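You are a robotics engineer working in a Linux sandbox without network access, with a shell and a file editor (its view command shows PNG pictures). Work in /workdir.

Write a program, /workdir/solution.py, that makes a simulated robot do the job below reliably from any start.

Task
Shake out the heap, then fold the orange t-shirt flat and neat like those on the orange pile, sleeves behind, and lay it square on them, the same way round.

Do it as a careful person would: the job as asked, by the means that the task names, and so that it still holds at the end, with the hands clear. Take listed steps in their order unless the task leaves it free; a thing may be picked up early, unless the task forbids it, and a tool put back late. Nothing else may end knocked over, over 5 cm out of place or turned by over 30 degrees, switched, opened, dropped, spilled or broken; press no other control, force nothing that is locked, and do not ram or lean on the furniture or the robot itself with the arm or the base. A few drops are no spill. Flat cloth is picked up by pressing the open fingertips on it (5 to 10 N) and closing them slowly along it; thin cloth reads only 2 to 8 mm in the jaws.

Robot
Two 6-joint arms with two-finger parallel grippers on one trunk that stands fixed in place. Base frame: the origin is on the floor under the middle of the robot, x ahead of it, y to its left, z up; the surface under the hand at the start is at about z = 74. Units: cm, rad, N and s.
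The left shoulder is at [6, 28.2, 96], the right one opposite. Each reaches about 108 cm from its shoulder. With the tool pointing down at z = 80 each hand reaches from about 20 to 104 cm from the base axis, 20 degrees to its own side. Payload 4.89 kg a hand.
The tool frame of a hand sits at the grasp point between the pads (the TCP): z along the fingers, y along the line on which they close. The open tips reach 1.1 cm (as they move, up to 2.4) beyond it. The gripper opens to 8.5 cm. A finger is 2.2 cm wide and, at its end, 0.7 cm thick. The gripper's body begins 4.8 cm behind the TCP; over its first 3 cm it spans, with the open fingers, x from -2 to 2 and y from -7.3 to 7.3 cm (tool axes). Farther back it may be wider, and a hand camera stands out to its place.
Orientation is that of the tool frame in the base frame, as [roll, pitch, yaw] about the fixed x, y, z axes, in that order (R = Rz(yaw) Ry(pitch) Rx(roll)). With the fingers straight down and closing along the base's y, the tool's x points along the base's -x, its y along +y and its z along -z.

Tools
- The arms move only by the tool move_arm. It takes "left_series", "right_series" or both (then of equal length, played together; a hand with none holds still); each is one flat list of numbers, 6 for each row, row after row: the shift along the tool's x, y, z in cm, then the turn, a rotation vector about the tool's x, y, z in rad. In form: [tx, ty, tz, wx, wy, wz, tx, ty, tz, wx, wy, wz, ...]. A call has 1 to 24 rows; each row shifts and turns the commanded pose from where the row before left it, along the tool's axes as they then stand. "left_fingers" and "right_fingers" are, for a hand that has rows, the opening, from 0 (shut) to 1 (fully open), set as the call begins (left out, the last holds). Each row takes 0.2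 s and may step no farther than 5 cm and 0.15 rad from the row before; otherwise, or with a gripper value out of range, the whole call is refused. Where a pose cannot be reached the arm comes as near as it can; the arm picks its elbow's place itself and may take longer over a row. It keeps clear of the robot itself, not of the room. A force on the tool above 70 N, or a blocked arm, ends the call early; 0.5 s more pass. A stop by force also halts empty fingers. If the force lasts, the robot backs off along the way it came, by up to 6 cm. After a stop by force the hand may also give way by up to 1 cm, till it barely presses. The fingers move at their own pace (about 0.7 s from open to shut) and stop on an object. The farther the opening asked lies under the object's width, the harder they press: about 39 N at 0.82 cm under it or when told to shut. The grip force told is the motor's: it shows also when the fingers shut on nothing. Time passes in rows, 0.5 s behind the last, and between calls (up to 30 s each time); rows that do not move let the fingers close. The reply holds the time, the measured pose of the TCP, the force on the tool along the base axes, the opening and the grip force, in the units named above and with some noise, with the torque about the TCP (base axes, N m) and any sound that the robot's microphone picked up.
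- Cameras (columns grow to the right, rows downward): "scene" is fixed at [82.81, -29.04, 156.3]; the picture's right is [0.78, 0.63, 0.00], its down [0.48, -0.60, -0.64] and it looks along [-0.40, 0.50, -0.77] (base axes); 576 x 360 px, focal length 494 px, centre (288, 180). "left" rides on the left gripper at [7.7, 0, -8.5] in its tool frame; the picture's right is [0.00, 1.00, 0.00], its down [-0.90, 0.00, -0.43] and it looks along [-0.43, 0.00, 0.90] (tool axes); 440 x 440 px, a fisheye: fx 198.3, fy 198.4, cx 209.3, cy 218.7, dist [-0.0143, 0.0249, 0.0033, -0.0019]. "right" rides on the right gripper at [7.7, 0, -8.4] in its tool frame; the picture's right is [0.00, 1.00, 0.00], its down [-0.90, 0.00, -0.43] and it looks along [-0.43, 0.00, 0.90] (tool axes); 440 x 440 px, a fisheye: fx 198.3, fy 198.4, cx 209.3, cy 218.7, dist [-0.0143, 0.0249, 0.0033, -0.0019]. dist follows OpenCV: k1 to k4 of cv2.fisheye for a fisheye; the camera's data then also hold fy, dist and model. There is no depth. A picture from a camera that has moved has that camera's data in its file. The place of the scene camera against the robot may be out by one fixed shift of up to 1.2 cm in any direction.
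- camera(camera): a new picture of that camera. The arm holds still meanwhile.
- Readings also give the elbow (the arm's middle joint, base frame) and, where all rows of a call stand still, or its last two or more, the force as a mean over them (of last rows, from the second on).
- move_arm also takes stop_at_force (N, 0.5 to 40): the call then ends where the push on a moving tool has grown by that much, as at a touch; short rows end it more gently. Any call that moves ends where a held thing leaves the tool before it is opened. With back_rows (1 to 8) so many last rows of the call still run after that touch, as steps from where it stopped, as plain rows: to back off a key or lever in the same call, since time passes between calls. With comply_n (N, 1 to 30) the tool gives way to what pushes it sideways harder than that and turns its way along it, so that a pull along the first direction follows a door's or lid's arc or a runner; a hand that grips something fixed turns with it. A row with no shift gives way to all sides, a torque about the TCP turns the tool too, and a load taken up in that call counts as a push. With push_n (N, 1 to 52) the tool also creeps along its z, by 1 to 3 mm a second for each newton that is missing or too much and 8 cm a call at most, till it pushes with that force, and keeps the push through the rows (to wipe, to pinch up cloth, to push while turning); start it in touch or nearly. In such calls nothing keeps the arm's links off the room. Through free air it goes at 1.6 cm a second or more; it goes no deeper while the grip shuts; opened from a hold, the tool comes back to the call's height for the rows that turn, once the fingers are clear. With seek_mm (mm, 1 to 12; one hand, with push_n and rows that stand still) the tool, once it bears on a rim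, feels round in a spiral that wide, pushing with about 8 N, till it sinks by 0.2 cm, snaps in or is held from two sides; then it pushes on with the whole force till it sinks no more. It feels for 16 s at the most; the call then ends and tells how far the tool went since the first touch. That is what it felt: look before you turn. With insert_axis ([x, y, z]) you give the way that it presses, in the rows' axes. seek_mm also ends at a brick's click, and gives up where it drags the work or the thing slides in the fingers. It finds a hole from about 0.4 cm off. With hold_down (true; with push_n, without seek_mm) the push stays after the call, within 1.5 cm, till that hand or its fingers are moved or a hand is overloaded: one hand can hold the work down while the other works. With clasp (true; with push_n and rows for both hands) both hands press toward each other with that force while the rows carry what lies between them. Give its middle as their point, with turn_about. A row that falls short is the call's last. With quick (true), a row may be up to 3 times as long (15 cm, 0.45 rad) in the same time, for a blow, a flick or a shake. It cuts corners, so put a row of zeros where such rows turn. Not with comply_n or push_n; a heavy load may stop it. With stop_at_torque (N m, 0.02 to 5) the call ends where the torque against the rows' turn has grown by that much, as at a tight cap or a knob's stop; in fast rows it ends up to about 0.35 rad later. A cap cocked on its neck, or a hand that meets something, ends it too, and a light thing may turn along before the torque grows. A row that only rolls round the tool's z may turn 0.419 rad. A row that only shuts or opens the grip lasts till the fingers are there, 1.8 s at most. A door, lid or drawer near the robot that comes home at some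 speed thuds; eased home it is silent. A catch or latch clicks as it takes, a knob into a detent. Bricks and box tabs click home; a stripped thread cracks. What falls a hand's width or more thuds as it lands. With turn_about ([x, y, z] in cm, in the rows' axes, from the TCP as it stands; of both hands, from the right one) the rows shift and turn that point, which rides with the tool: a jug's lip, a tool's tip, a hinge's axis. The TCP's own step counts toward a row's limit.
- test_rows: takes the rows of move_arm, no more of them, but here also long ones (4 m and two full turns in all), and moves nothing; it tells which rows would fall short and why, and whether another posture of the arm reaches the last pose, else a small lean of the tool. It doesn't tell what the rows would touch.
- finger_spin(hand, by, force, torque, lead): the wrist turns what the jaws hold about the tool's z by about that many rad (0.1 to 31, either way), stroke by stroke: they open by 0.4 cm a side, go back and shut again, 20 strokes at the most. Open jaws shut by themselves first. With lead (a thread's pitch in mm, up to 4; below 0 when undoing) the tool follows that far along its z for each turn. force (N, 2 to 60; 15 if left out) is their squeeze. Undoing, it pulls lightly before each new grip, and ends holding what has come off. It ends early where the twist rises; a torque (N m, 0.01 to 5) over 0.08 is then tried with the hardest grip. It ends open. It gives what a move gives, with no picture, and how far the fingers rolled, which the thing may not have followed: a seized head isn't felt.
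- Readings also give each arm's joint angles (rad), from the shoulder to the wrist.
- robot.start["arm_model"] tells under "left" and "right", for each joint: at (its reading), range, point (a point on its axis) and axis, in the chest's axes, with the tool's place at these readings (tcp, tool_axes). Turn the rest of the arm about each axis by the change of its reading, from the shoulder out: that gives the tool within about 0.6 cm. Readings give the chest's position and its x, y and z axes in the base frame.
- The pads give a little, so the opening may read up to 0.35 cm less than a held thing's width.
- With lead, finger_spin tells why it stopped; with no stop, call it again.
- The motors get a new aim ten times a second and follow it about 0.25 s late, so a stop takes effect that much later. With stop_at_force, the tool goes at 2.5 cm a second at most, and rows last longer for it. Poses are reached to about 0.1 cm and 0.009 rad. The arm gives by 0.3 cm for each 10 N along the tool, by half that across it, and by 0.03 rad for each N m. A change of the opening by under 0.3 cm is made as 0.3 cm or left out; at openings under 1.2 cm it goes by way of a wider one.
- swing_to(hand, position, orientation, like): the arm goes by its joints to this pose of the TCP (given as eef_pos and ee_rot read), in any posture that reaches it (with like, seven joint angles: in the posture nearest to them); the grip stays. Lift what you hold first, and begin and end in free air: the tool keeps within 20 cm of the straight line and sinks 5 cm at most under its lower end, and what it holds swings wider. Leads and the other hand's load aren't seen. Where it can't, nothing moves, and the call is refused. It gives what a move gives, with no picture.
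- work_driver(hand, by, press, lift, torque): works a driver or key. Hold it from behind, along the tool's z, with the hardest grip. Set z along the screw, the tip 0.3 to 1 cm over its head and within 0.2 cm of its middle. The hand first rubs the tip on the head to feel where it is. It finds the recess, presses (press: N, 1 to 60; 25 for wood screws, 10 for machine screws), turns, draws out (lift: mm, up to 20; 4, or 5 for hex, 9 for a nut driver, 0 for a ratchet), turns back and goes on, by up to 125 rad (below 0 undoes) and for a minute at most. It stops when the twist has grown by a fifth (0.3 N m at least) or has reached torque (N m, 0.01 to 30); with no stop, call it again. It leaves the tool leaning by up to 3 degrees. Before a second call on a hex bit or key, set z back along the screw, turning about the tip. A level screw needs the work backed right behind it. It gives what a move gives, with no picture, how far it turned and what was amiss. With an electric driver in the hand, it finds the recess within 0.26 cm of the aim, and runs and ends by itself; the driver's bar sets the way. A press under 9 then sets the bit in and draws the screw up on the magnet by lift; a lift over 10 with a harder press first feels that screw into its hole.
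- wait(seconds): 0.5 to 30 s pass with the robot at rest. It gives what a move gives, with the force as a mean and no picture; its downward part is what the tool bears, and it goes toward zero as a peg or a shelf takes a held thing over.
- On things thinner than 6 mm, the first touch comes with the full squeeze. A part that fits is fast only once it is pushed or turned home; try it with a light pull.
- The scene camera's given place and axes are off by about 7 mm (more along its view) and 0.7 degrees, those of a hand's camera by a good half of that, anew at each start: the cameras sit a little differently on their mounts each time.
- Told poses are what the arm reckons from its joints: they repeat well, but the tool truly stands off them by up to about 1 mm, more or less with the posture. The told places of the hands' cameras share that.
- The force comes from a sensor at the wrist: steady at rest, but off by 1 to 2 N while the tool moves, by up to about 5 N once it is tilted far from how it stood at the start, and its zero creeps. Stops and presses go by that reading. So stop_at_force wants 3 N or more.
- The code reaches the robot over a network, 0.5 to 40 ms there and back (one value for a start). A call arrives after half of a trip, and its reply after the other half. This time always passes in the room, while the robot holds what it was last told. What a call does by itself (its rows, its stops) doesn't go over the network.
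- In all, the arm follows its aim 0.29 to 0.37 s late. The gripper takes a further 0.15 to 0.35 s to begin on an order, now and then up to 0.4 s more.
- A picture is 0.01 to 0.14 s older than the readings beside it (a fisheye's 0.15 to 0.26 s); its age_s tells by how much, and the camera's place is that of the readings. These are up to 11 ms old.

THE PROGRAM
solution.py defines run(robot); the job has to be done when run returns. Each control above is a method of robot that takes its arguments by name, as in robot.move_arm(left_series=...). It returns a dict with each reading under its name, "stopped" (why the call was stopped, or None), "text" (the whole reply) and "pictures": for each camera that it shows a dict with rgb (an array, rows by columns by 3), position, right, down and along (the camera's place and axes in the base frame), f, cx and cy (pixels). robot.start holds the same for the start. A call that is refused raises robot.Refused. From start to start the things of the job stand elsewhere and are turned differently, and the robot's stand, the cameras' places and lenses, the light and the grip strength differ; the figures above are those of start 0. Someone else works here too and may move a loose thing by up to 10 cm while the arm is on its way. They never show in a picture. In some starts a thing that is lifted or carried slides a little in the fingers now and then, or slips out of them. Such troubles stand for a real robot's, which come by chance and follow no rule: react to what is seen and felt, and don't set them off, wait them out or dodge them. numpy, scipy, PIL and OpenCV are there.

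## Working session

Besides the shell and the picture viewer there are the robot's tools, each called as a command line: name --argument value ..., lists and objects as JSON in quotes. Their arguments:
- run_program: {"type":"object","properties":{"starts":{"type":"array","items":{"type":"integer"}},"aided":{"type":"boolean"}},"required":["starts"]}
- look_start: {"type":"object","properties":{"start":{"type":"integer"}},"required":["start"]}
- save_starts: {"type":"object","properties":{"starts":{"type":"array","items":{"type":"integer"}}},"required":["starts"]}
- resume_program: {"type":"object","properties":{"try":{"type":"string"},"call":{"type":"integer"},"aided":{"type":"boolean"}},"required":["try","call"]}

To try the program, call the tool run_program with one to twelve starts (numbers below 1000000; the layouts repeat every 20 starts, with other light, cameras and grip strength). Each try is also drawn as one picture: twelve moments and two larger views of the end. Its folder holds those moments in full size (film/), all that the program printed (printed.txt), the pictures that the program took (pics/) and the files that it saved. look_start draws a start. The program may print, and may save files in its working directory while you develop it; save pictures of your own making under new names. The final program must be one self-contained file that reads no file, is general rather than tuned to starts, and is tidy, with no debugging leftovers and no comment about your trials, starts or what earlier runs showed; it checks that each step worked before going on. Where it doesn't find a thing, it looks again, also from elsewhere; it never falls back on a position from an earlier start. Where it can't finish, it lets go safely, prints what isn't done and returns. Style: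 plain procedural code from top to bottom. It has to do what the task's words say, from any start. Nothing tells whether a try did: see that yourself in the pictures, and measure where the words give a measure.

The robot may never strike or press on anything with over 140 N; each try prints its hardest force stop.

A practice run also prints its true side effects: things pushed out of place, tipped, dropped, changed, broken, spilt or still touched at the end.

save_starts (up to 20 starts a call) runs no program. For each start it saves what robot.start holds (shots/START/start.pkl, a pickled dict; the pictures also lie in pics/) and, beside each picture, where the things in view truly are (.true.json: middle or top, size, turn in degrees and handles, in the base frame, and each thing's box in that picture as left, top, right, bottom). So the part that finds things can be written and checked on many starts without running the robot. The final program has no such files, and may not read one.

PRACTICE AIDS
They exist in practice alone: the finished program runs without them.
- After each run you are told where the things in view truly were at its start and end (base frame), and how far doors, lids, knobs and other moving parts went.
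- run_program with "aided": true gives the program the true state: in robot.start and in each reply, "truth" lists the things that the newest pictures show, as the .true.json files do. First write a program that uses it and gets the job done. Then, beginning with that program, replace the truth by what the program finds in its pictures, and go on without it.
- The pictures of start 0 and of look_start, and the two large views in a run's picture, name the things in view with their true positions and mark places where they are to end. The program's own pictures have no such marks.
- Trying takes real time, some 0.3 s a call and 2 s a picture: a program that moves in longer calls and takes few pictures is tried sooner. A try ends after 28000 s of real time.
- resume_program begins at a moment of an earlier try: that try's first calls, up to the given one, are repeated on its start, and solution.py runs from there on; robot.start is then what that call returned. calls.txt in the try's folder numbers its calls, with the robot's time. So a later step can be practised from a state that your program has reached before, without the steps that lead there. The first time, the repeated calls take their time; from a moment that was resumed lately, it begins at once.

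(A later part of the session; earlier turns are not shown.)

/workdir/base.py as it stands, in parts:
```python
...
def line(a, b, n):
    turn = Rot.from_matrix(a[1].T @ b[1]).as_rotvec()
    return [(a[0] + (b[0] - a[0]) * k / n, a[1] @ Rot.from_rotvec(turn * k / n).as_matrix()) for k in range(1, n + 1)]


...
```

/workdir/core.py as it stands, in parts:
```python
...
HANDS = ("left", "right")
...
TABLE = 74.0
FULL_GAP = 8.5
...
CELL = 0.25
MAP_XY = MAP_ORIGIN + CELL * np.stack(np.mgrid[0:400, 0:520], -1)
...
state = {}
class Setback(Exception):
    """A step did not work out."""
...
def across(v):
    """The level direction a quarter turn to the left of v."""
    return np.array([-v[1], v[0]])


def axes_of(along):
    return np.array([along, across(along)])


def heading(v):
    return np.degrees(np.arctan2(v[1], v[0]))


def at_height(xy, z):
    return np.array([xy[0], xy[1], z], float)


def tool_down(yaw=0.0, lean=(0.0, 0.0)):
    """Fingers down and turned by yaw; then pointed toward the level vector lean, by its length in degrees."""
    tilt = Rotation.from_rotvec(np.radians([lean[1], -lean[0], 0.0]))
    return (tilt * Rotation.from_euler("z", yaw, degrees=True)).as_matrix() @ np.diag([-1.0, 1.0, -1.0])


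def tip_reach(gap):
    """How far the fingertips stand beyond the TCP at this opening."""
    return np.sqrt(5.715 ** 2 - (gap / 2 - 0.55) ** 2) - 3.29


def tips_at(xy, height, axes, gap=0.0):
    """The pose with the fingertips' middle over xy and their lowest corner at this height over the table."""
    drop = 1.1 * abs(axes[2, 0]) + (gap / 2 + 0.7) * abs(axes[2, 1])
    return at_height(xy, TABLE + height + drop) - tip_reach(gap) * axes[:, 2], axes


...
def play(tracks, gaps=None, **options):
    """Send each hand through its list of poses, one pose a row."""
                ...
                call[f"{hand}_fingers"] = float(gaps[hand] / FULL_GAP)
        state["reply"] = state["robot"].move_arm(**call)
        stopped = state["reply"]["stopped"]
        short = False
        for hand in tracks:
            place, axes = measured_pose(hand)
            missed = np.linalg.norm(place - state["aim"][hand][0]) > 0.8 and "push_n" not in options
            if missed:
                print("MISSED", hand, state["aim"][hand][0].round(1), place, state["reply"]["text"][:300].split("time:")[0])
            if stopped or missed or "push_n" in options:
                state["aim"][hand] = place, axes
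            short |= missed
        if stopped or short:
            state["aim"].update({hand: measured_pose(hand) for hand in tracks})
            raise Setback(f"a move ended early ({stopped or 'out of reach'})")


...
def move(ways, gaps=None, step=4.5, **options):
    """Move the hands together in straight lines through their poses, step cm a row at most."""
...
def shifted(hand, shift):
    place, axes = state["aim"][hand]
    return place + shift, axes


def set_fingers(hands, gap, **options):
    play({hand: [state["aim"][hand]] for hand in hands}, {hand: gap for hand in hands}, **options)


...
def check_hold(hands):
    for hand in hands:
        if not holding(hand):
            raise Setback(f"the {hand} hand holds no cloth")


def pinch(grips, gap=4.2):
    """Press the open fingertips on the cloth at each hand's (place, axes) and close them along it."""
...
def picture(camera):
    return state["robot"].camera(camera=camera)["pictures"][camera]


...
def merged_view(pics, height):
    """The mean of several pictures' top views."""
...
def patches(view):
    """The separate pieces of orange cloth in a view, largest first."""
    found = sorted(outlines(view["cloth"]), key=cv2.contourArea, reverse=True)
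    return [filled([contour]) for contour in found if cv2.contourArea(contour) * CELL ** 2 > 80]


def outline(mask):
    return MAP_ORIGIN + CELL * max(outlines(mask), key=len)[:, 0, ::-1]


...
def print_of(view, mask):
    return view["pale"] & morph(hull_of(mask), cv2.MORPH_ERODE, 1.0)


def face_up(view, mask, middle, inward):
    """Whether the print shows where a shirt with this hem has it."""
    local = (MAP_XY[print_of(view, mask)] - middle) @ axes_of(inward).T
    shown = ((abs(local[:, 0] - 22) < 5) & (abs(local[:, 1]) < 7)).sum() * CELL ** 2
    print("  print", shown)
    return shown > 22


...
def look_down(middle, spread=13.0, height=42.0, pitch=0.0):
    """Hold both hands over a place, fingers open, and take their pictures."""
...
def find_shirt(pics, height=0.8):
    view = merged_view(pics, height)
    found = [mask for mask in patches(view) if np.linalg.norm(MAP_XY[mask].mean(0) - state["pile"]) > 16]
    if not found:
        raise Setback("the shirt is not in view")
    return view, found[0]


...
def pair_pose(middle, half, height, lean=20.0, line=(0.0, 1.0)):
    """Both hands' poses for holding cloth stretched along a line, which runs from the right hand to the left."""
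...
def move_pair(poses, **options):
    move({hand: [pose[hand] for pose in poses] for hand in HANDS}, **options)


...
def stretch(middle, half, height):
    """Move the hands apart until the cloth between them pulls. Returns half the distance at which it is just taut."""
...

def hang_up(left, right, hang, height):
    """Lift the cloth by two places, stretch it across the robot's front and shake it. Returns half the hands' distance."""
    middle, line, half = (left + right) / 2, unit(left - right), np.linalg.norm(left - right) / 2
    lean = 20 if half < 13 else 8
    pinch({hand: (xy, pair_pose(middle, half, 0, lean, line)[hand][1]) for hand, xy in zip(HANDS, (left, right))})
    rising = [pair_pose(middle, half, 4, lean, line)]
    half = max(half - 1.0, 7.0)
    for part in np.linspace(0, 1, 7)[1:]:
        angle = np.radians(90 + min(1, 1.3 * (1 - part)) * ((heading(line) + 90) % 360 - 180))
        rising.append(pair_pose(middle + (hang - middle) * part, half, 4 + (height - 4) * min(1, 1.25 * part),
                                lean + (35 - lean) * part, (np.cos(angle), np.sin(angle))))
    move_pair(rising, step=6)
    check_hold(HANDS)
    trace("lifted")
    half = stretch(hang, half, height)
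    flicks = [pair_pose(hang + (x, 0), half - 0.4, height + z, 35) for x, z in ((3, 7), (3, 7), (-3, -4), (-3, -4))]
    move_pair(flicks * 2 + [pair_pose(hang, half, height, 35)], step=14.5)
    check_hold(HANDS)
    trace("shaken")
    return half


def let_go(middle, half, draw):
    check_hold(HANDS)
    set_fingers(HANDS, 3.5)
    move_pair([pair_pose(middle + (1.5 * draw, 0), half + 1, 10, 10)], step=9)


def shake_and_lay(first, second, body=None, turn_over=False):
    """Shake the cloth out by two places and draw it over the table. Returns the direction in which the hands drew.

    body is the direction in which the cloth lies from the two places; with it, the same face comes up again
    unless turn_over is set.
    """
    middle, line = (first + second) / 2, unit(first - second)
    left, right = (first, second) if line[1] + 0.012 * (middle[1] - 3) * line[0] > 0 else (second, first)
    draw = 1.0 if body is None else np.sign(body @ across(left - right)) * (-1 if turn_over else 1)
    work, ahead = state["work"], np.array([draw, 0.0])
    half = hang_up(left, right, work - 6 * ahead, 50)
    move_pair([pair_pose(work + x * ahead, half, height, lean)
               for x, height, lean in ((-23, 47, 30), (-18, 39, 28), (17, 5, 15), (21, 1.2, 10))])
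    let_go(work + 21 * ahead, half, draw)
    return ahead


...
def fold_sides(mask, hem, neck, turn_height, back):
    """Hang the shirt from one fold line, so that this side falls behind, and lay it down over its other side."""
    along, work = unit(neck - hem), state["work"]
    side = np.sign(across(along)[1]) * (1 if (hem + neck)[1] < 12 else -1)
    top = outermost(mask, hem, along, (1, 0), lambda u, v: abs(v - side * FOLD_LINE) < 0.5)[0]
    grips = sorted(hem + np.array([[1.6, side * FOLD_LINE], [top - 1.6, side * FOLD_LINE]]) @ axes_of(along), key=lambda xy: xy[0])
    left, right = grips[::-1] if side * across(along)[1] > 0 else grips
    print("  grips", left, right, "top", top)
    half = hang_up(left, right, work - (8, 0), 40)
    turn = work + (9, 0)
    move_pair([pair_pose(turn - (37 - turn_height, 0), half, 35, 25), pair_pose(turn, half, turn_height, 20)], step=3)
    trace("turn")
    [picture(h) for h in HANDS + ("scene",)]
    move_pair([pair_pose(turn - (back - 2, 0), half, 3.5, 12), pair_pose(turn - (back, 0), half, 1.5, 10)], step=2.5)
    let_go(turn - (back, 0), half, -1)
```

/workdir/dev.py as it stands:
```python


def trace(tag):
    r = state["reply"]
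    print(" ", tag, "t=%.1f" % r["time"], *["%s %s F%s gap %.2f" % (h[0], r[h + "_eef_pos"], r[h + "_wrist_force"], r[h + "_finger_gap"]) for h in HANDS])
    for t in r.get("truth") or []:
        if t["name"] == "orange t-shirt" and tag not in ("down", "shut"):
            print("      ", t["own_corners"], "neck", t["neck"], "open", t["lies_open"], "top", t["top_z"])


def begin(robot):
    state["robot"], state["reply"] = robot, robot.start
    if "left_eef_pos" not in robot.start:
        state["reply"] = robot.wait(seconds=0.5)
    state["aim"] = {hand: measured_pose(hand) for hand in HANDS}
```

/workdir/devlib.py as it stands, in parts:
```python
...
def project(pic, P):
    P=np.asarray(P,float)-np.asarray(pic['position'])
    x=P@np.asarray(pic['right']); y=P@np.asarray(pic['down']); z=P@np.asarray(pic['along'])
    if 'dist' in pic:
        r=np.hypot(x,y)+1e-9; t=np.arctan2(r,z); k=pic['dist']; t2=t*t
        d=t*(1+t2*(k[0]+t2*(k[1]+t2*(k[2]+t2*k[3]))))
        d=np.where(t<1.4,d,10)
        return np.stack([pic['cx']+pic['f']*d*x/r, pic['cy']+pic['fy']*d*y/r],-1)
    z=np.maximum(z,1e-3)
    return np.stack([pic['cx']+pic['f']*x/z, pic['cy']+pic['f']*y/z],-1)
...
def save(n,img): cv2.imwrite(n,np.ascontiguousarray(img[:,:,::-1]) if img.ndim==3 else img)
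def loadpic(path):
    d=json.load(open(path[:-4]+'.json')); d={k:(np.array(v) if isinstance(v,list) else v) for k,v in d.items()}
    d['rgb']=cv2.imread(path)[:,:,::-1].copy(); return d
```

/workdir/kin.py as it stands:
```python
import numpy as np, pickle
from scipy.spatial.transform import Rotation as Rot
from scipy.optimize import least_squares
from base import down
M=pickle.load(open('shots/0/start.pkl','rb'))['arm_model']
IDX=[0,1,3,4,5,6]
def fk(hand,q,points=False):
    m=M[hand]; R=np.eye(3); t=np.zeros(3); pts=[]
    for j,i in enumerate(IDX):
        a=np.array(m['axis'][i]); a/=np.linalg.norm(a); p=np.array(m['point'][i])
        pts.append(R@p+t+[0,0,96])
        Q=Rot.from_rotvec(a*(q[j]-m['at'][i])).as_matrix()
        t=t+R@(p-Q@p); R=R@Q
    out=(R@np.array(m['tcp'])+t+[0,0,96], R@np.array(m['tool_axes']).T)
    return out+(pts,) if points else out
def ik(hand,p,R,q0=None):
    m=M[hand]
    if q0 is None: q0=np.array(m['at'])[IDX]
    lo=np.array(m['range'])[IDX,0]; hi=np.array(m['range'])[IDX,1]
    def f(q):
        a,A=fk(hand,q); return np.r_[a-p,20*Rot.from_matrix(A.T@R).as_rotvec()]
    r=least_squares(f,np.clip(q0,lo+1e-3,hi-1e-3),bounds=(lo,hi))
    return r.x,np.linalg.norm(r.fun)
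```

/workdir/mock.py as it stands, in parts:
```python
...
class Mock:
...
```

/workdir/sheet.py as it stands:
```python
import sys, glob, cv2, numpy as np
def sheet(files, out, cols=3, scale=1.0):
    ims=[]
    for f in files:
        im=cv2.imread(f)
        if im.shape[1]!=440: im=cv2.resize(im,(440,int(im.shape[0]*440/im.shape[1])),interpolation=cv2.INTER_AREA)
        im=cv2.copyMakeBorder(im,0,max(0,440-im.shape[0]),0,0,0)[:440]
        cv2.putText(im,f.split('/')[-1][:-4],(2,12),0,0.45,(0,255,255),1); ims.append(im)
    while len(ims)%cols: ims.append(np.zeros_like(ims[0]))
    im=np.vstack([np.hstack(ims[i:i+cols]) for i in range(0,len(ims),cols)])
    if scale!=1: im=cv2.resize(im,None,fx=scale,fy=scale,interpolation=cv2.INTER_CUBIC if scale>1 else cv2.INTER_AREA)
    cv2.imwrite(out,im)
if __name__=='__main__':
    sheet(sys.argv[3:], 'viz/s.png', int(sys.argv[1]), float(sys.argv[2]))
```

View /workdir/viz/t.png

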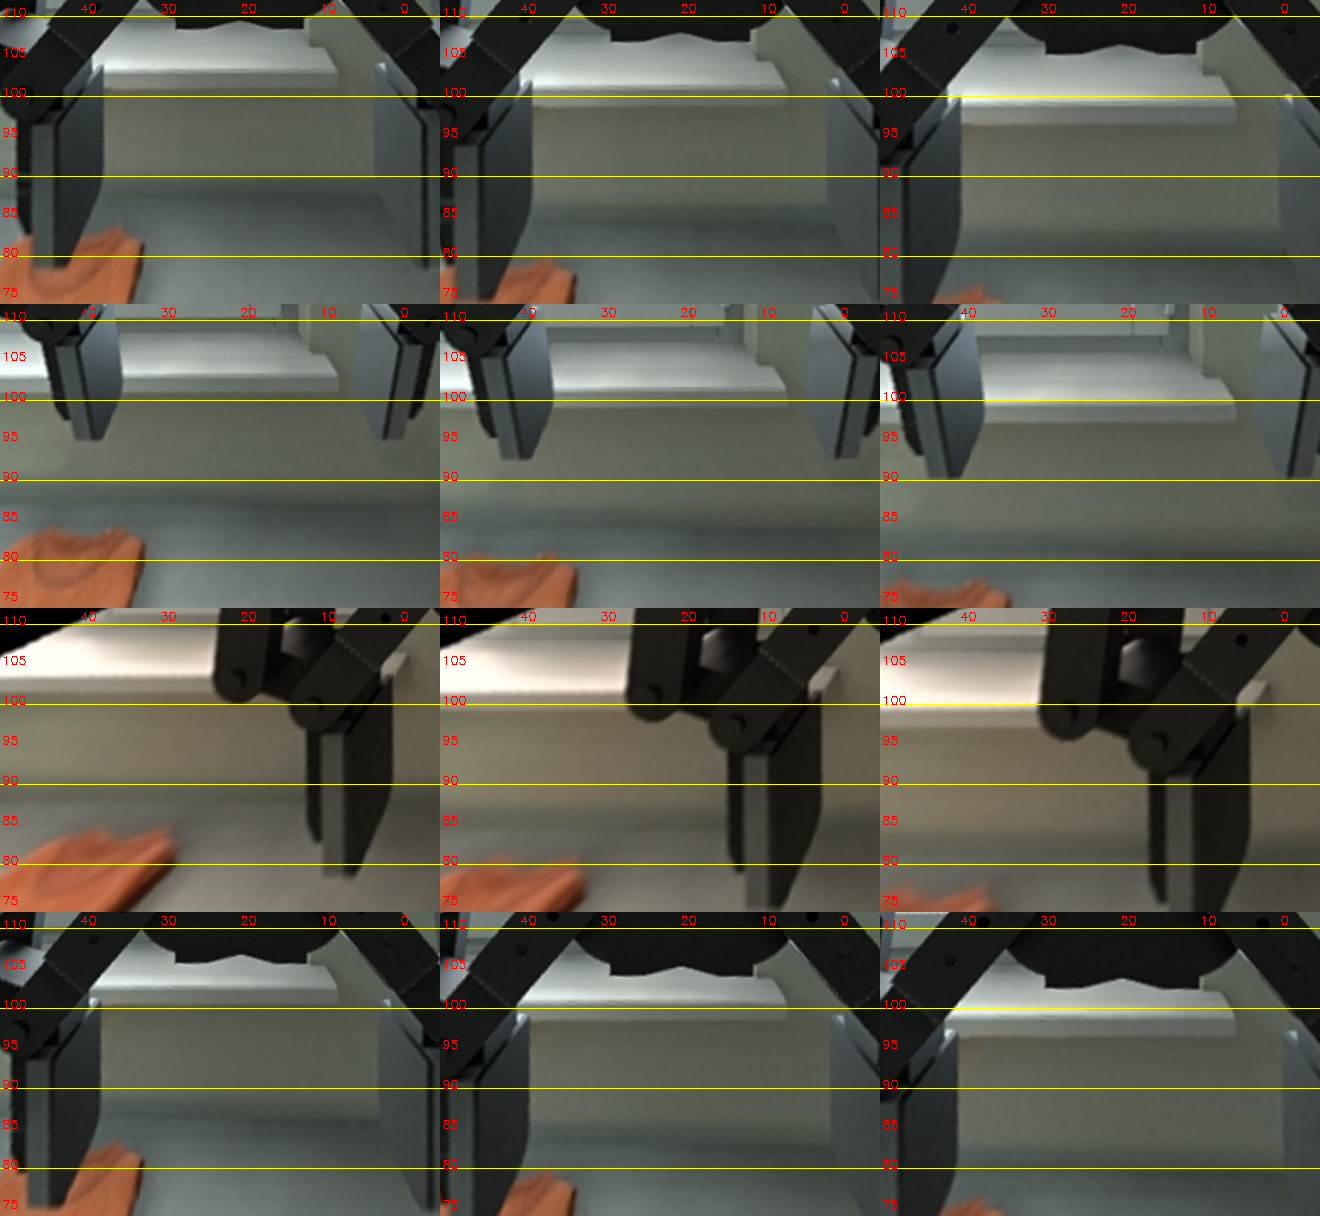

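```bash
cd /workdir && python3 - <<'EOF'
from devlib import *
import glob
ims=[]
for f in ('runs/011_start0/pics/006_left.png','runs/014_start0/pics/070_right.png','runs/014_start2/pics/004_right.png','runs/014_start2/pics/000_right.png'):
    p=loadpic(f)
    row=[]
    for x in (95,97,99,101):
        ys=np.arange(20,-7.5,-1/12); zs=np.arange(106,90,-1/12)
        Z,Y=np.meshgrid(zs,ys,indexing='ij')
        uv=project(p,np.stack([np.full_like(Y,x),Y,Z],-1)).astype(np.float32)
        im=cv2.remap(p['rgb'],uv[...,0],uv[...,1],cv2.INTER_CUBIC)
        for z in range(95,106,5):
            r=int((106-z)*12); cv2.line(im,(0,r),(30,r),(255,255,0),1); cv2.putText(im,str(z),(2,r),0,0.4,(255,0,0),1)
        for y in range(-5,20,5): cv2.putText(im,str(y),(int((20-y)*12),12),0,0.4,(255,0,0),1); cv2.line(im,(int((20-y)*12),150),(int((20-y)*12),190),(255,255,0),1)
        row.append(im)
    print(f,p['position'])
    ims.append(np.hstack(row))
save('viz/t.png',np.vstack(ims))
EOF
```

```text
runs/011_start0/pics/006_left.png [ 54.76  20.96 123.91]
runs/014_start0/pics/070_right.png [ 55.76  -4.7  124.28]
runs/014_start2/pics/004_right.png [ 56.69 -14.98 126.4 ]
runs/014_start2/pics/000_right.png [ 44.57 -20.23 117.44]
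```

View /workdir/viz/t.png

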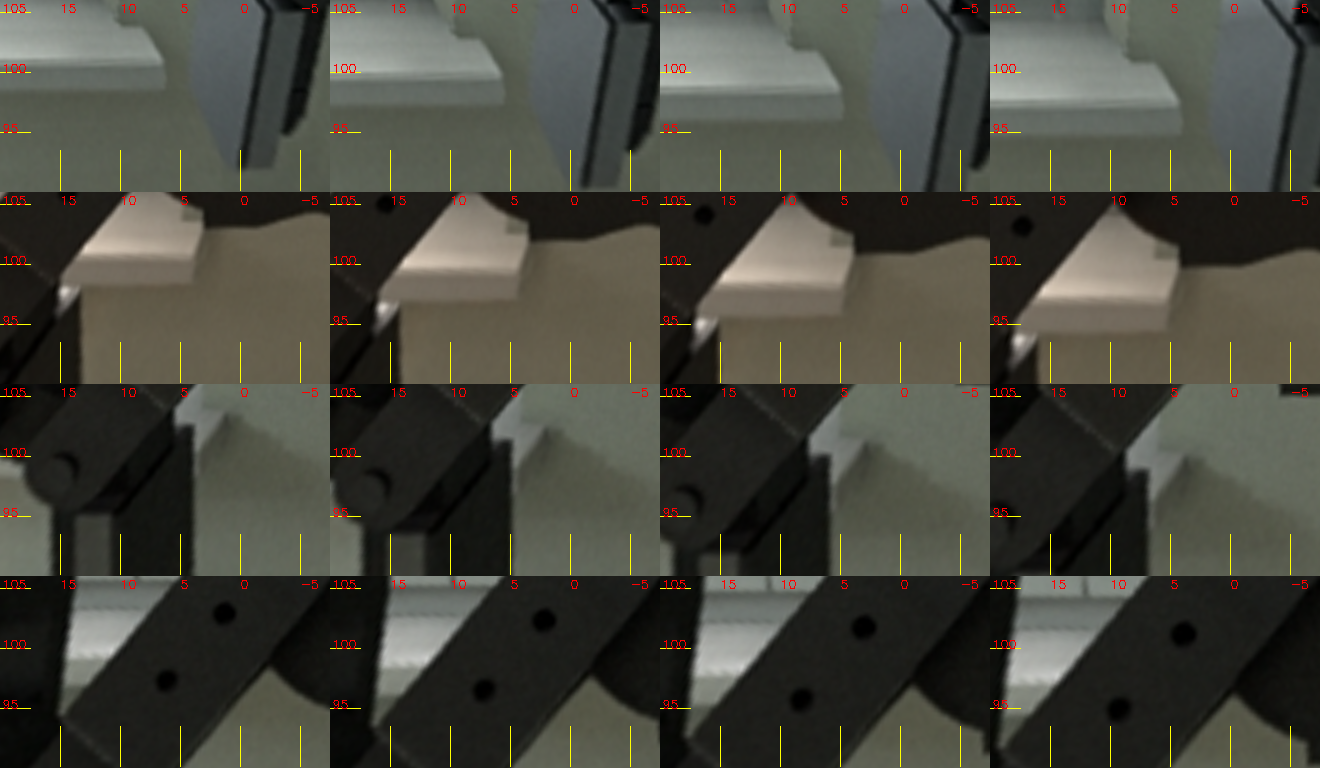

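```bash
cd /workdir
python3 - <<'EOF'
s=open('core.py').read()
s=s.replace('''    side = np.sign(across(along)[1]) * (1 if (hem + neck)[1] < 12 else -1)
''','''    side = np.sign(across(along)[1]) * (1 if (hem + neck)[1] < 0 else -1)
''')
s=s.replace("return shown > 22","return shown > 33")
s=s.replace('''((-23, 47, 30), (-18, 39, 28), (17, 5, 15), (21, 1.2, 10))])
    let_go(work + 21 * ahead, half, draw)''','''((-24, 47, 30), (-19, 39, 28), (16, 5, 15), (20, 1.2, 10))])
    let_go(work + 20 * ahead, half, draw)''')
s=s.replace('''state["reply"]["text"][:300].split("time:")[0])''','''state["reply"]["text"].replace("\\n", " | "))''')
s+='''

# ---------------------------------------------------------------- the pile

def rectangle(view, mask):
    """A folded shirt's middle, the direction from its print to its collar, its length and its width."""
    middle, size, turn = cv2.minAreaRect(cv2.convexHull(outline(mask).astype(np.float32)))
    middle, sides = np.array(middle), axes_of((np.cos(np.radians(turn)), np.sin(np.radians(turn))))
    marks = MAP_XY[print_of(view, mask)]
    if len(marks) * CELL ** 2 < 8:
        raise Setback("the print does not show")
    long = int(np.argmax(size))
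    return middle, sides[long] * np.sign((middle - marks.mean(0)) @ sides[long]), max(size) + CELL, min(size) + CELL


def patch_at(view, place):
    found = patches(view)
    if not found:
        raise Setback("no orange cloth is in view")
    return min(found, key=lambda mask: np.linalg.norm(MAP_XY[mask].mean(0) - place))


def top_height(pics, place):
    """The height over the table at which two pictures agree best round a place."""
    spots = place + np.stack(np.mgrid[-8:8:0.25, -6:6:0.25], -1)
    heights = np.arange(1.0, 14.0, 0.2)
    likeness = []
    for height in heights:
        points = np.dstack([spots, np.full(spots.shape[:2], TABLE + height)])
        shots = [cv2.remap(pic["rgb"][..., 1].astype(np.float32), project(pic, points)[0], None, cv2.INTER_LINEAR) for pic in pics]
        likeness.append(np.corrcoef(shots[0].ravel(), shots[1].ravel())[0, 1])
    return heights[np.argmax(likeness)]


def look_at_pile():
    """Two pictures of the pile from the left hand, and the height of its top."""
    pics = []
    for side in (-7, 7):
        spot = state["pile"] + (0, side)
        spot[0] = min(spot[0] - 7, 80)
        move({"left": [(at_height(spot, TABLE + 31), tool_down(0, (18, 0)))]}, {"left": FULL_GAP}, step=10)
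        move({"left": [state["aim"]["left"]]})
        pics.append(picture("left"))
    height = top_height(pics, state["pile"])
    return merged_view(pics, height), height


def lay_on_pile(view, mask, pile, top):
    """Take the strip by the line of its last fold, so that the hem falls behind, and draw it onto the pile."""
    middle, toward_hem, length, _ = rectangle(view, mask)
    centre, ahead, depth, _ = pile
    fold = middle - toward_hem * (length / 2 - depth - 0.5)
    yaw = (heading(toward_hem) + 180) % 180 - 90
    print("  fold", fold, "yaw", yaw)
    pinch({"left": (fold, tool_down(yaw))})
    move({"left": [tips_at(fold, 32, tool_down(yaw))]})
    check_hold(["left"])
    move({"right": [(np.array([50.0, -12.0, 96.0]), tool_down(60, (20, 35)))]}, step=10)
    trace("hanging")
    [picture(c) for c in ("right", "scene")]
    yaw += (heading(ahead) - heading(-toward_hem) + 180) % 360 - 180

    def over(reach, height, pitch):
        return tips_at(centre + (reach - depth / 2) * ahead, top + height, tool_down(yaw, pitch * ahead))

    move({"left": [over(-3, 27, 20), over(depth - 2, 24, 55)]}, step=3.5)
    check_hold(["left"])
    trace("over")
    [picture(c) for c in ("right", "scene")]
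    move({"left": [over(depth - 2, 19, 60), over(depth - 9, 11, 60)]}, step=2.5)
    trace("half")
    [picture(c) for c in ("right", "scene")]
    move({"left": [over(4, 2.5, 55), over(1.5, 0.8, 50)]}, step=2.5)
    trace("laid")
    [picture(c) for c in ("right", "scene")]
    set_fingers(["left"], 2.5)
    move({"left": [over(-3, 4, 50), over(-6, 14, 35)]})
'''
open('core.py','w').write(s)
d=open('dev.py').read()
d='''

def print(*a):
    with open("log.txt", "a") as f:
        f.write(" ".join(str(np.round(x, 2)) if isinstance(x, (float, np.ndarray)) else str(x) for x in a) + "\\n")
'''+d
open('dev.py','w').write(d)
EOF
cat > m4.py <<'EOF'


def run(robot):
    begin(robot)
    state["pile"], state["work"] = np.array([87.0, 42.6]), np.array([55.0, 8.0])
    view, mask = find_shirt([picture(h) for h in HANDS], 1.5)
    pv, top = look_at_pile()
    pile = rectangle(pv, patch_at(pv, state["pile"]))
    print("PILE", *pile, top)
    move({"right": [(np.array([50.0, -22.0, 104.0]), tool_down())]}, step=10)
    lay_on_pile(view, mask, pile, top)
    pv, top = look_at_pile()
    print("DONE", *rectangle(pv, patch_at(pv, state["pile"])), top)
    trace("end")
EOF
cat core.py dev.py m4.py > solution.py
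cat > t3.py <<'EOF'
import solution as S, numpy as np, builtins
from mock import Mock
from devlib import loadpic
S.trace=lambda t:0; S.print=builtins.print
for st,(c,yaw) in ((0,((85.9,42.6),0)),(14,((89.6,36.8),-12)),(3,((93.3,50),10)),(2,((95,38),-10))):
    r=Mock(['runs/011_start0/pics/006_left.png'],15); S.begin(r); S.state['pile']=np.array(c); S.state['work']=np.array([55.,8])
    import glob
    pics=[loadpic(sorted(glob.glob(f'runs/014_start{st}/pics/*{h}.png'))[-1]) for h in ('left','right')]
    v,m=S.find_shirt(pics,1.5); print(st,S.rectangle(v,m))
    S.picture=lambda c:pics[0]
    S.look_down(S.state['work'])
    S.look_at_pile()
    S.lay_on_pile(v,m,(np.array(c),np.array([np.cos(np.radians(yaw)),np.sin(np.radians(yaw))]),22.9,18.9),4.2)
    S.look_at_pile()
EOF
python3 t3.py 2>&1 | grep -v half; tail -4 runs/014_start0/calls.txt
```

```text
0 (array([51.57566071,  7.10117817]), array([-0.00671126,  0.99997748]), 43.53425979614258, 18.657302856445312)
  fold [51.56470209  8.7340115 ] yaw 0.38452962040901184
14 (array([55.2943573, -1.0159626]), array([ 0.0101005 , -0.99994899]), 43.386695861816406, 19.665678024291992)
  fold [55.31159533 -2.72252761] yaw 0.5787255764007568
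CLOSE call 10 4 8.5
CLOSE call 11 0 4.5
3 (array([54.625, 14.375]), array([-6.123234e-17, -1.000000e+00]), 43.5, 18.0)
  fold [54.625 12.725] yaw -1.4210854715202004e-14
2 (array([49.44155121,  6.41650009]), array([0.00671125, 0.99997748]), 43.520835876464844, 18.90897560119629)
  fold [49.45255485  8.05604523] yaw -0.38452911376953125
54 87.9 s move_arm
55 88.8 s move_arm
56 88.8 s camera
57 88.9 s camera
```

resume_program --try "014_start0" --call 55 --aided true

```text
start 0: the program ran to its end; ended at 126 s after 33 calls; force stops 0; side effects: none; picture: runs/015_start0/film.png
truly, at the start (base frame, cm): orange t-shirt middle [54.8, 1.5, 77.6], its own corners (two of the hem, then the upper outer ends) [[48.8, 1.3, 74.4], [54.5, 1.8, 74.3], [58.2, -7.8, 74.3], [50.5, 8.6, 74.3]], the middle of its top edge [63.2, 0.1, 74.4], 19% lying open; clamp board middle [58.5, -33.5, 76.9], turned -90.0 degrees; blue clamp bar middle [74.7, -33.5, 74.7], turned -90.0 degrees; black knob nut middle [63.0, -52.7, 74.8], turned 90.0 degrees; yellow napkin middle [57.4, 45.8, 76.1], its own corners [[53.3, 51.2, 74.0], [49.5, 39.9, 75.0], [55.0, 38.0, 74.1], [69.3, 56.1, 74.1]], 26% lying open; round blue block middle [55.0, -53.5, 74.8], turned 90.0 degrees; black knob nut middle [69.5, -52.7, 74.8], turned 90.0 degrees; shallow wooden tray middle [89.2, -34.4, 76.2], turned -94.0 degrees; folded orange t-shirt middle [85.9, 42.6, 77.1], turned -90.0 degrees
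truly, at the end (base frame, cm): orange t-shirt middle [87.2, 42.1, 80.5], its own corners (two of the hem, then the upper outer ends) [[94.6, 52.9, 76.8], [87.5, 38.5, 78.3], [96.6, 35.2, 78.6], [94.8, 44.7, 78.3]], the middle of its top edge [95.5, 44.8, 79.7], 23% lying open; folded orange t-shirt middle [85.6, 42.6, 77.1], turned -90.0 degrees; folded orange t-shirt middle [86.6, 42.9, 75.0], turned -93.0 degrees; clamp board middle [58.5, -33.5, 76.9], turned -90.0 degrees; yellow napkin middle [57.4, 45.8, 76.1], its own corners [[53.3, 51.2, 74.0], [49.5, 39.9, 75.0], [55.0, 38.0, 74.1], [69.3, 56.1, 74.1]], 26% lying open; blue clamp bar middle [74.7, -33.5, 74.7], turned -90.0 degrees
```

```bash
cd /workdir; d=$(ls -d runs/* | tail -1); cat $d/log.txt; python3 sheet.py 4 0.8 $(ls $d/pics/*.png | tail -12)
```

```text
PILE [85.38 42.38] [ 1. -0.] 21.5 18.0 3.4
  fold [51.57  7.33] yaw 0.38
  down t=98.4 l [51.52, 7.21, 76.77] F[-0.1, 0.3, 3.5] gap 4.22 r [50.06, -21.94, 103.84] F[-0.7, 0.4, 0.4] gap 8.51
  shut t=104.1 l [51.57, 7.24, 76.89] F[-0.4, -0.5, 5.8] gap 0.41 r [50.05, -21.93, 103.84] F[-0.5, 0.3, 0.5] gap 8.51
  hanging t=108.2 l [51.67, 7.29, 108.13] F[-0.2, 0.0, -0.8] gap 0.41 r [50.08, -11.95, 95.91] F[-1.0, 1.3, -0.4] gap 8.51
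       [[60.1, 4.9, 81.7], [46.7, 12.9, 83.1], [44.0, 8.5, 83.8], [51.7, 8.0, 82.2]] neck [52.9, 6.8, 85.3] open 0.13 top 106.8
  over t=112.9 l [92.17, 42.38, 102.96] F[-0.1, -1.9, -1.1] gap 0.41 r [50.09, -11.92, 95.92] F[-1.2, 1.2, -0.4] gap 8.51
       [[97.1, 51.9, 77.7], [88.5, 38.3, 78.3], [95.8, 35.3, 79.0], [94.9, 44.7, 78.2]] neck [96.1, 45.0, 81.5] open 0.14 top 102.2
  half t=115.3 l [85.01, 42.42, 89.81] F[0.8, -2.3, -0.2] gap 0.37 r [50.08, -11.91, 95.92] F[-1.4, 1.5, -0.5] gap 8.51
       [[95.5, 52.7, 75.6], [88.5, 38.4, 78.3], [96.6, 36.0, 76.7], [95.8, 44.9, 78.3]] neck [98.9, 45.5, 75.1] open 0.18 top 89.7
  laid t=117.4 l [74.19, 42.47, 80.08] F[3.2, -2.6, 3.2] gap 0.41 r [50.08, -11.92, 95.92] F[-1.5, 1.3, -0.3] gap 8.51
       [[95.0, 52.9, 77.0], [87.8, 38.5, 78.2], [96.8, 35.3, 78.6], [95.1, 44.8, 78.2]] neck [95.5, 44.9, 79.8] open 0.23 top 84.3
DONE [84.89 42.52] [ 1.   -0.07] 21.68 17.89 9.0
  end t=126.0 l [80.04, 49.6, 104.63] F[0.5, -1.2, -0.8] gap 8.51 r [50.1, -11.87, 95.94] F[-1.1, 1.9, -0.1] gap 8.51
       [[94.6, 52.9, 76.8], [87.5, 38.5, 78.3], [96.6, 35.2, 78.6], [94.8, 44.7, 78.3]] neck [95.5, 44.8, 79.7] open 0.23 top 84.5
```

View /workdir/viz/s.png

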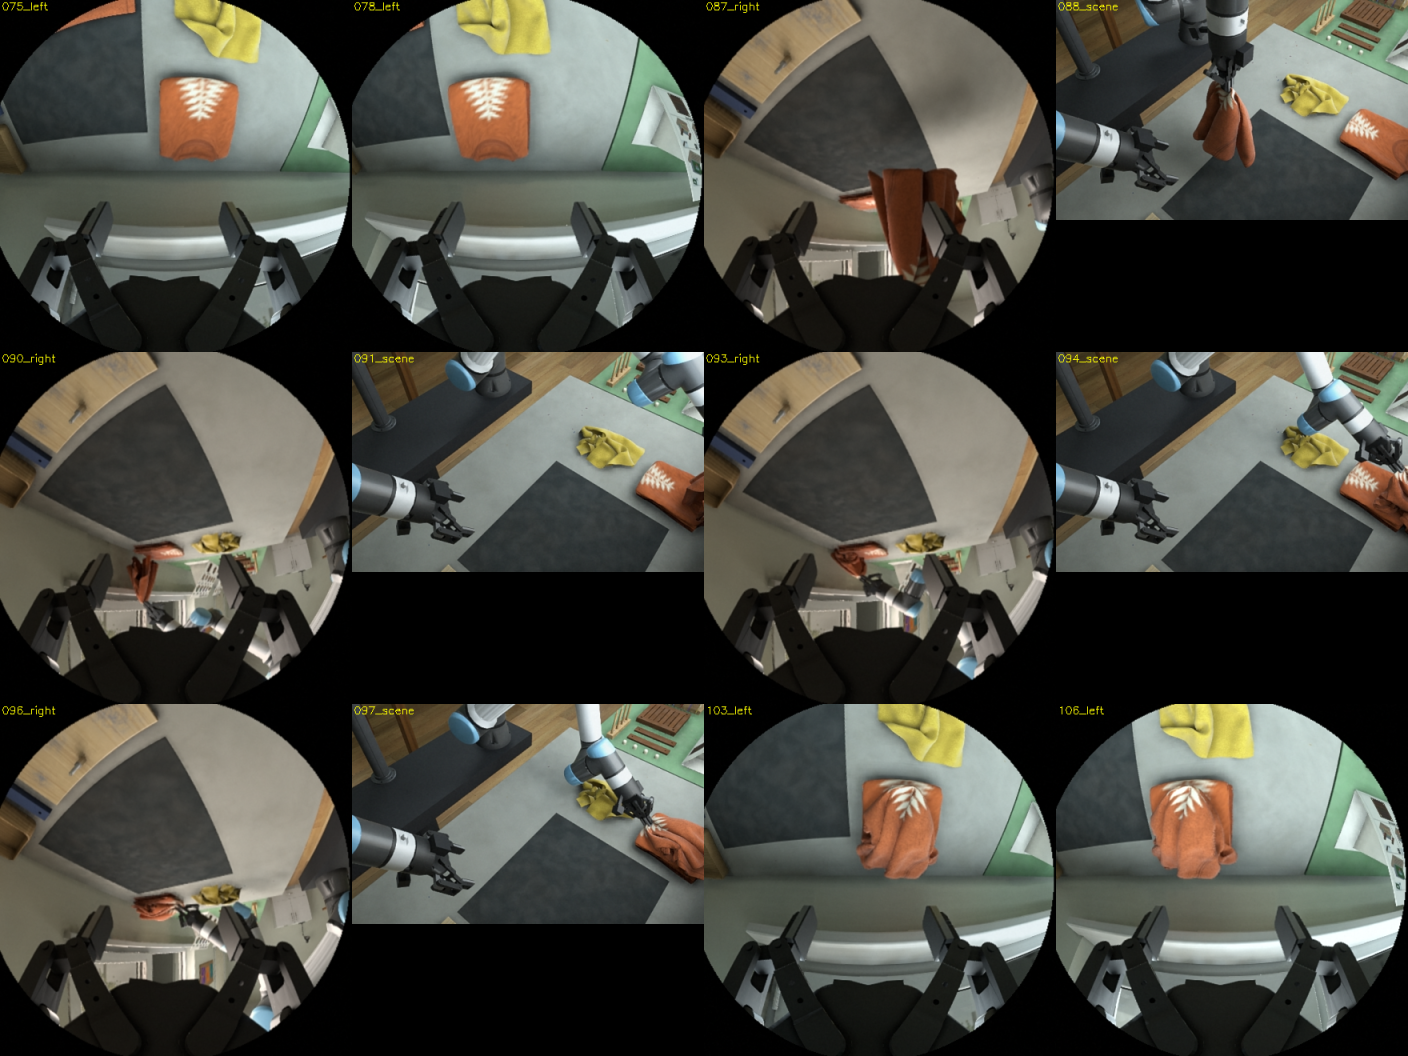

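```bash
cd /workdir
python3 - <<'EOF'
s=open('core.py').read()
s=s.replace('''def hang_up(left, right, hang, height):
    """Lift the cloth by two places, stretch it across the robot's front and shake it. Returns half the hands' distance."""
''','''def hang_up(left, right, hang, height, slack=1.0):
    """Lift the cloth by two places and turn it across the robot's front. Returns half the hands' distance."""
''')
s=s.replace("half = max(half - 1.0, 7.0)","half = max(half - slack, 6.5)")
s=s.replace('''    trace("lifted")
    half = stretch(hang, half, height)
''','''    trace("lifted")
    return half


def shake(hang, half, height):
    """Stretch the hanging cloth and shake it. Returns half the hands' distance."""
    half = stretch(hang, half, height)
''')
s=s.replace("half = hang_up(left, right, work - 6 * ahead, 50)","half = shake(work - 6 * ahead, hang_up(left, right, work - 6 * ahead, 50), 50)")
s=s.replace("half = hang_up(left, right, work - (8, 0), 40)","half = shake(work - (8, 0), hang_up(left, right, work - (8, 0), 40), 40)")
a=s.index('def lay_on_pile')
s=s[:a]+'''def fold_in_half(middle, along, length, width, depth):
    """Hang the strip from the line of its last fold, so that the hem falls behind, and lay it down collar up."""
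    work = state["work"]
    fold = middle + along * (length / 2 - depth)
    half = hang_up(fold + (width / 2 - 2.0) * across(along), fold - (width / 2 - 2.0) * across(along), work + (8, 0), 28, -0.2)
    [picture(c) for c in ("right", "scene")]
    move_pair([pair_pose(work + (x, 0), half, height, 22) for x, height in ((22, 26), (20, 21), (1, 4), (-3, 1.5))], step=3)
    let_go(work - (3, 0), half, -1)


def take_packet(middle, along, length):
    """Slide the left hand's lower finger under the middle of the fold edge and grip."""
    gap, axes = 6.5, tool_down(heading(along) - 90, 48 * along)
    edge = middle - along * length / 2

    def finger_at(reach, height):
        return at_height(edge + reach * along, TABLE + height) - tip_reach(gap) * axes[:, 2] - (gap / 2 + 0.7) * axes[:, 1] * -np.sign(axes[2, 1]), axes

    move({"left": [finger_at(-2, 12)]}, {"left": gap}, step=9)
    move({"left": [finger_at(-2, 1.5), finger_at(-2, 0.2), finger_at(-1.5, 0.0)]})
    trace("down")
    move({"left": [finger_at(4, 0.05)]}, step=1.0)
    trace("under")
    [picture(c) for c in ("left", "right", "scene")]
    play({"left": [shifted("left", (0, 0, 0.06 * k)) for k in range(1, 6)]}, {"left": 0})
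    trace("gripped")
    check_hold(["left"])
    [picture(c) for c in ("left", "right", "scene")]
    place = state["aim"]["left"][0]
    return (place[:2] + tip_reach(0) * axes[:2, 2] - edge) @ along


def lay_on_pile(middle, along, length, pile, top):
    """Carry the packet to the pile and draw it onto it."""
    centre, ahead, depth, _ = pile
    grip = take_packet(middle, along, length)
    print("  grip", grip)
    move({"left": [tips_at(middle + reach * along, height, tool_down(heading(along) - 90, pitch * along))
                   for reach, height, pitch in ((grip - length / 2 + 1, 7, 55), (-2, 16, 60), (5, 27, 60))]}, step=3)
    check_hold(["left"])
    trace("hanging")
    [picture(c) for c in ("right", "scene")]

    def over(reach, height, pitch):
        return tips_at(centre + (reach - depth / 2) * ahead, top + height, tool_down(heading(ahead) - 90, pitch * ahead))

    move({"left": [over(depth - 4, 23, 65)]}, step=3)
    check_hold(["left"])
    trace("over")
    [picture(c) for c in ("right", "scene")]
    move({"left": [over(depth - 4, 17, 70), over(depth - 9, 10, 70)]}, step=2.5)
    trace("half")
    [picture(c) for c in ("right", "scene")]
    move({"left": [over(grip + 2, 2.5, 65), over(grip, 0.8, 60)]}, step=2.5)
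    trace("laid")
    [picture(c) for c in ("right", "scene")]
    set_fingers(["left"], 4.0)
    move({"left": [over(-3, 2.5, 60), over(-7, 14, 40)]})
'''
open('core.py','w').write(s)
EOF
cat > m4.py <<'EOF'


def run(robot):
    begin(robot)
    state["pile"], state["work"] = np.array([87.0, 42.6]), np.array([55.0, 8.0])
    view, mask = find_shirt([picture(h) for h in HANDS], 1.5)
    middle, back, length, width = rectangle(view, mask)
    print("STRIP", middle, back, length, width)
    fold_in_half(middle, -back, length, width, 22.5)
    view, mask = find_shirt(look_down(state["work"] + (8, 0), height=34), 2.5)
    packet = rectangle(view, mask)
    print("PACKET", *packet)
    trace("packet")
    pile, top = (np.array([85.6, 42.5]), np.array([1.0, 0]), 22.5, 18.9), 4.2
    move({"right": [(np.array([62.0, -14.0, 90.0]), tool_down(90, (10, 50)))]}, step=10)
    lay_on_pile(*packet[:3], pile, top)
    pv, top = look_at_pile()
    print("DONE", *rectangle(pv, patch_at(pv, state["pile"])), top)
    trace("end")
EOF
cat core.py dev.py m4.py > solution.py
cat > t3.py <<'EOF'
import solution as S, numpy as np, builtins
from mock import Mock
from devlib import loadpic
S.trace=lambda t:0; S.print=builtins.print
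for work,d,(c,yaw) in (((55,8),1,((85.9,42.6),0)),((58,-2),-1,((89.6,36.8),-12)),((60,14),1,((93.3,50),10)),((60,14),-1,((95,38),-10))):
    r=Mock(['runs/011_start0/pics/006_left.png'],15); S.begin(r); S.state['pile']=np.array(c); S.state['work']=work=np.array(work,float)
    S.picture=lambda c:0
    print(work,d)
    S.look_down(work)
    S.fold_in_half(work-(3,0),np.array([0,d]),43,18.9,22.5)
    S.look_down(work+(8,0),height=34)
    S.move({"right": [(np.array([62.0, -14.0, 90.0]), S.tool_down(90, (10, 50)))]}, step=10)
    S.lay_on_pile(work+(8,0),np.array([1.,0]),22.5,(np.array(c),np.array([np.cos(np.radians(yaw)),np.sin(np.radians(yaw))]),22.9,18.9),4.2)
EOF
python3 t3.py 2>&1 | grep -v half
```

```text
[55.  8.] 1
  grip 7.127215302013113
[58. -2.] -1
  grip 7.127215302013113
[60. 14.] 1
  grip 7.127215302013113
[60. 14.] -1
  grip 7.127215302013113
```

```bash
cd /workdir && sed -i 's/finger_at(4, 0.05)/finger_at(3, 0.05)/' core.py && cat core.py dev.py m4.py > solution.py
```

```text
(no output)
```

resume_program --try "014_start0" --call 55 --aided true

```text
start 0: the program crashed; ended at 117 s after 17 calls; force stops 0; side effects: none; picture: runs/016_start0/film.png
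truly, at the start (base frame, cm): orange t-shirt middle [54.8, 1.5, 77.6], its own corners (two of the hem, then the upper outer ends) [[48.8, 1.3, 74.4], [54.5, 1.8, 74.3], [58.2, -7.8, 74.3], [50.5, 8.6, 74.3]], the middle of its top edge [63.2, 0.1, 74.4], 19% lying open; clamp board middle [58.5, -33.5, 76.9], turned -90.0 degrees; blue clamp bar middle [74.7, -33.5, 74.7], turned -90.0 degrees; black knob nut middle [63.0, -52.7, 74.8], turned 90.0 degrees; yellow napkin middle [57.4, 45.8, 76.1], its own corners [[53.3, 51.2, 74.0], [49.5, 39.9, 75.0], [55.0, 38.0, 74.1], [69.3, 56.1, 74.1]], 26% lying open; round blue block middle [55.0, -53.5, 74.8], turned 90.0 degrees; black knob nut middle [69.5, -52.7, 74.8], turned 90.0 degrees; shallow wooden tray middle [89.2, -34.4, 76.2], turned -94.0 degrees; folded orange t-shirt middle [85.9, 42.6, 77.1], turned -90.0 degrees
truly, at the end (base frame, cm): orange t-shirt middle [60.3, 7.8, 75.7], its own corners (two of the hem, then the upper outer ends) [[69.7, 12.8, 76.0], [63.7, -5.2, 75.2], [66.5, 5.8, 74.9], [66.0, 7.5, 74.8]], the middle of its top edge [71.3, 8.5, 74.4], 31% lying open; clamp board middle [58.5, -33.5, 76.9], turned -90.0 degrees; blue clamp bar middle [74.7, -33.5, 74.7], turned -90.0 degrees; yellow napkin middle [57.4, 45.8, 76.1], its own corners [[53.3, 51.2, 74.0], [49.5, 39.9, 75.0], [55.0, 38.0, 74.1], [69.3, 56.1, 74.1]], 26% lying open; folded orange t-shirt middle [85.9, 42.6, 77.1], turned -90.0 degrees; shallow wooden tray middle [89.2, -34.4, 76.2], turned -94.0 degrees; folded orange t-shirt middle [86.9, 42.9, 75.0], turned -93.0 degrees; black knob nut middle [63.0, -52.7, 74.8], turned 90.0 degrees; black knob nut middle [69.5, -52.7, 74.8], turned 90.0 degrees; round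 blue block middle [55.0, -53.5, 74.8], turned 90.0 degrees
Traceback (most recent call last):
  File "solution.py", line 646, in run
    lay_on_pile(*packet[:3], pile, top)
    ~~~~~~~~~~~^^^^^^^^^^^^^^^^^^^^^^^^
  File "solution.py", line 588, in lay_on_pile
    grip = take_packet(middle, along, length)
  File "solution.py", line 571, in take_packet
    move({"left": [finger_at(-2, 12)]}, {"left": gap}, step=9)
    ~~~~^^^^^^^^^^^^^^^^^^^^^^^^^^^^^^^^^^^^^^^^^^^^^^^^^^^^^^
  File "solution.py", line 136, in move
    play({hand: [(row[:3], tool_down(row[3], row[4:])) for start, end, count in zip(stop, stop[1:], counts)
    ~~~~^^^^^^^^^^^^^^^^^^^^^^^^^^^^^^^^^^^^^^^^^^^^^^^^^^^^^^^^^^^^^^^^^^^^^^^^^^^^^^^^^^^^^^^^^^^^^^^^^^^
  File "solution.py", line 115, in play
    raise Setback(f"a move ended early ({stopped or 'out of reach'})")
<run_path>.Setback: a move ended early (out of reach)
```

```bash
cd /workdir; d=$(ls -d runs/* | tail -1); cat $d/log.txt; python3 sheet.py 4 0.8 $(ls $d/pics/*.png | tail -20)
```

```text
STRIP [51.57  7.1 ] [-0.01  1.  ] 43.54 18.66
  down t=93.2 l [59.59, 7.77, 76.93] F[0.2, 1.2, 3.5] gap 4.22 r [43.68, 7.93, 76.93] F[-0.2, 1.7, 1.3] gap 4.22
  shut t=98.9 l [59.63, 7.81, 77.17] F[0.4, 0.7, 5.3] gap 0.63 r [43.72, 8.02, 76.86] F[-0.7, 1.5, 6.3] gap 0.44
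  lifted t=102.8 l [63.21, 16.87, 104.28] F[-0.1, -2.7, -0.1] gap 0.44 r [63.06, -0.87, 104.28] F[-0.1, 1.6, -0.1] gap 0.41
       [[62.4, 11.3, 82.0], [61.0, -1.2, 82.8], [63.7, 8.2, 88.2], [61.8, 5.7, 87.5]] neck [64.9, 8.6, 83.0] open 0.11 top 104.6
PACKET [60.91  6.8 ] [ 0.02 -1.  ] 24.47 22.26
  packet t=112.3 l [71.69, 20.96, 107.65] F[-0.3, -0.1, -0.1] gap 8.51 r [71.55, -4.97, 107.68] F[-0.6, 0.1, 0.5] gap 8.51
       [[69.7, 12.8, 76.0], [63.7, -5.2, 75.2], [66.5, 5.8, 74.9], [66.0, 7.5, 74.8]] neck [71.3, 8.5, 74.4] open 0.31 top 78.3
MISSED left [60.6 19.7 90.1] [61.54 19.49 91.15] time: 117.3 | left_eef_pos: [61.54, 19.49, 91.15] | left_ee_rot: [2.384, 0.159, 0.203] | left_wrist_force: [-0.1, -1.5, 0.8] | left_torque: [0.25, 0.04, -0.01] | left_finger_gap: 6.51 | left_grasp_force: 0.1 | left_joint angles: [-0.143, 0.351, 0.0, 1.958, 2.208, 0.806, -3.06] | left_elbow: [20.61, 43.43, 135.91] | left hand out of reach, approached as far as the arm can: row 11 (row 11: joint 6 at its end (1 is at the shoulder); short by 1.5 cm and 0.244 rad) | right_eef_pos: [62.07, -14.0, 89.74] | right_ee_rot: [-2.906, 0.866, -1.464] | right_wrist_force: [-1.2, 1.6, 0.8] | right_torque: [-0.14, -0.09, -0.06] | right_finger_gap: 8.51 | right_grasp_force: 0.1 | right_joint angles: [-0.073, 0.431, 0.0, 2.056, 2.641, 0.693, -1.569] | right_elbow: [23.8, -42.6, 134.59] | left joints allow a turn about the tool's z of: [0.0, -6.109] | chest position: [-0.0, 0.01, 95.98] | chest axes: [[1.0, 0.0, 0.0], [0.0, 1.0, 0.0], [0.0, 0.0, 1.0]]
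```

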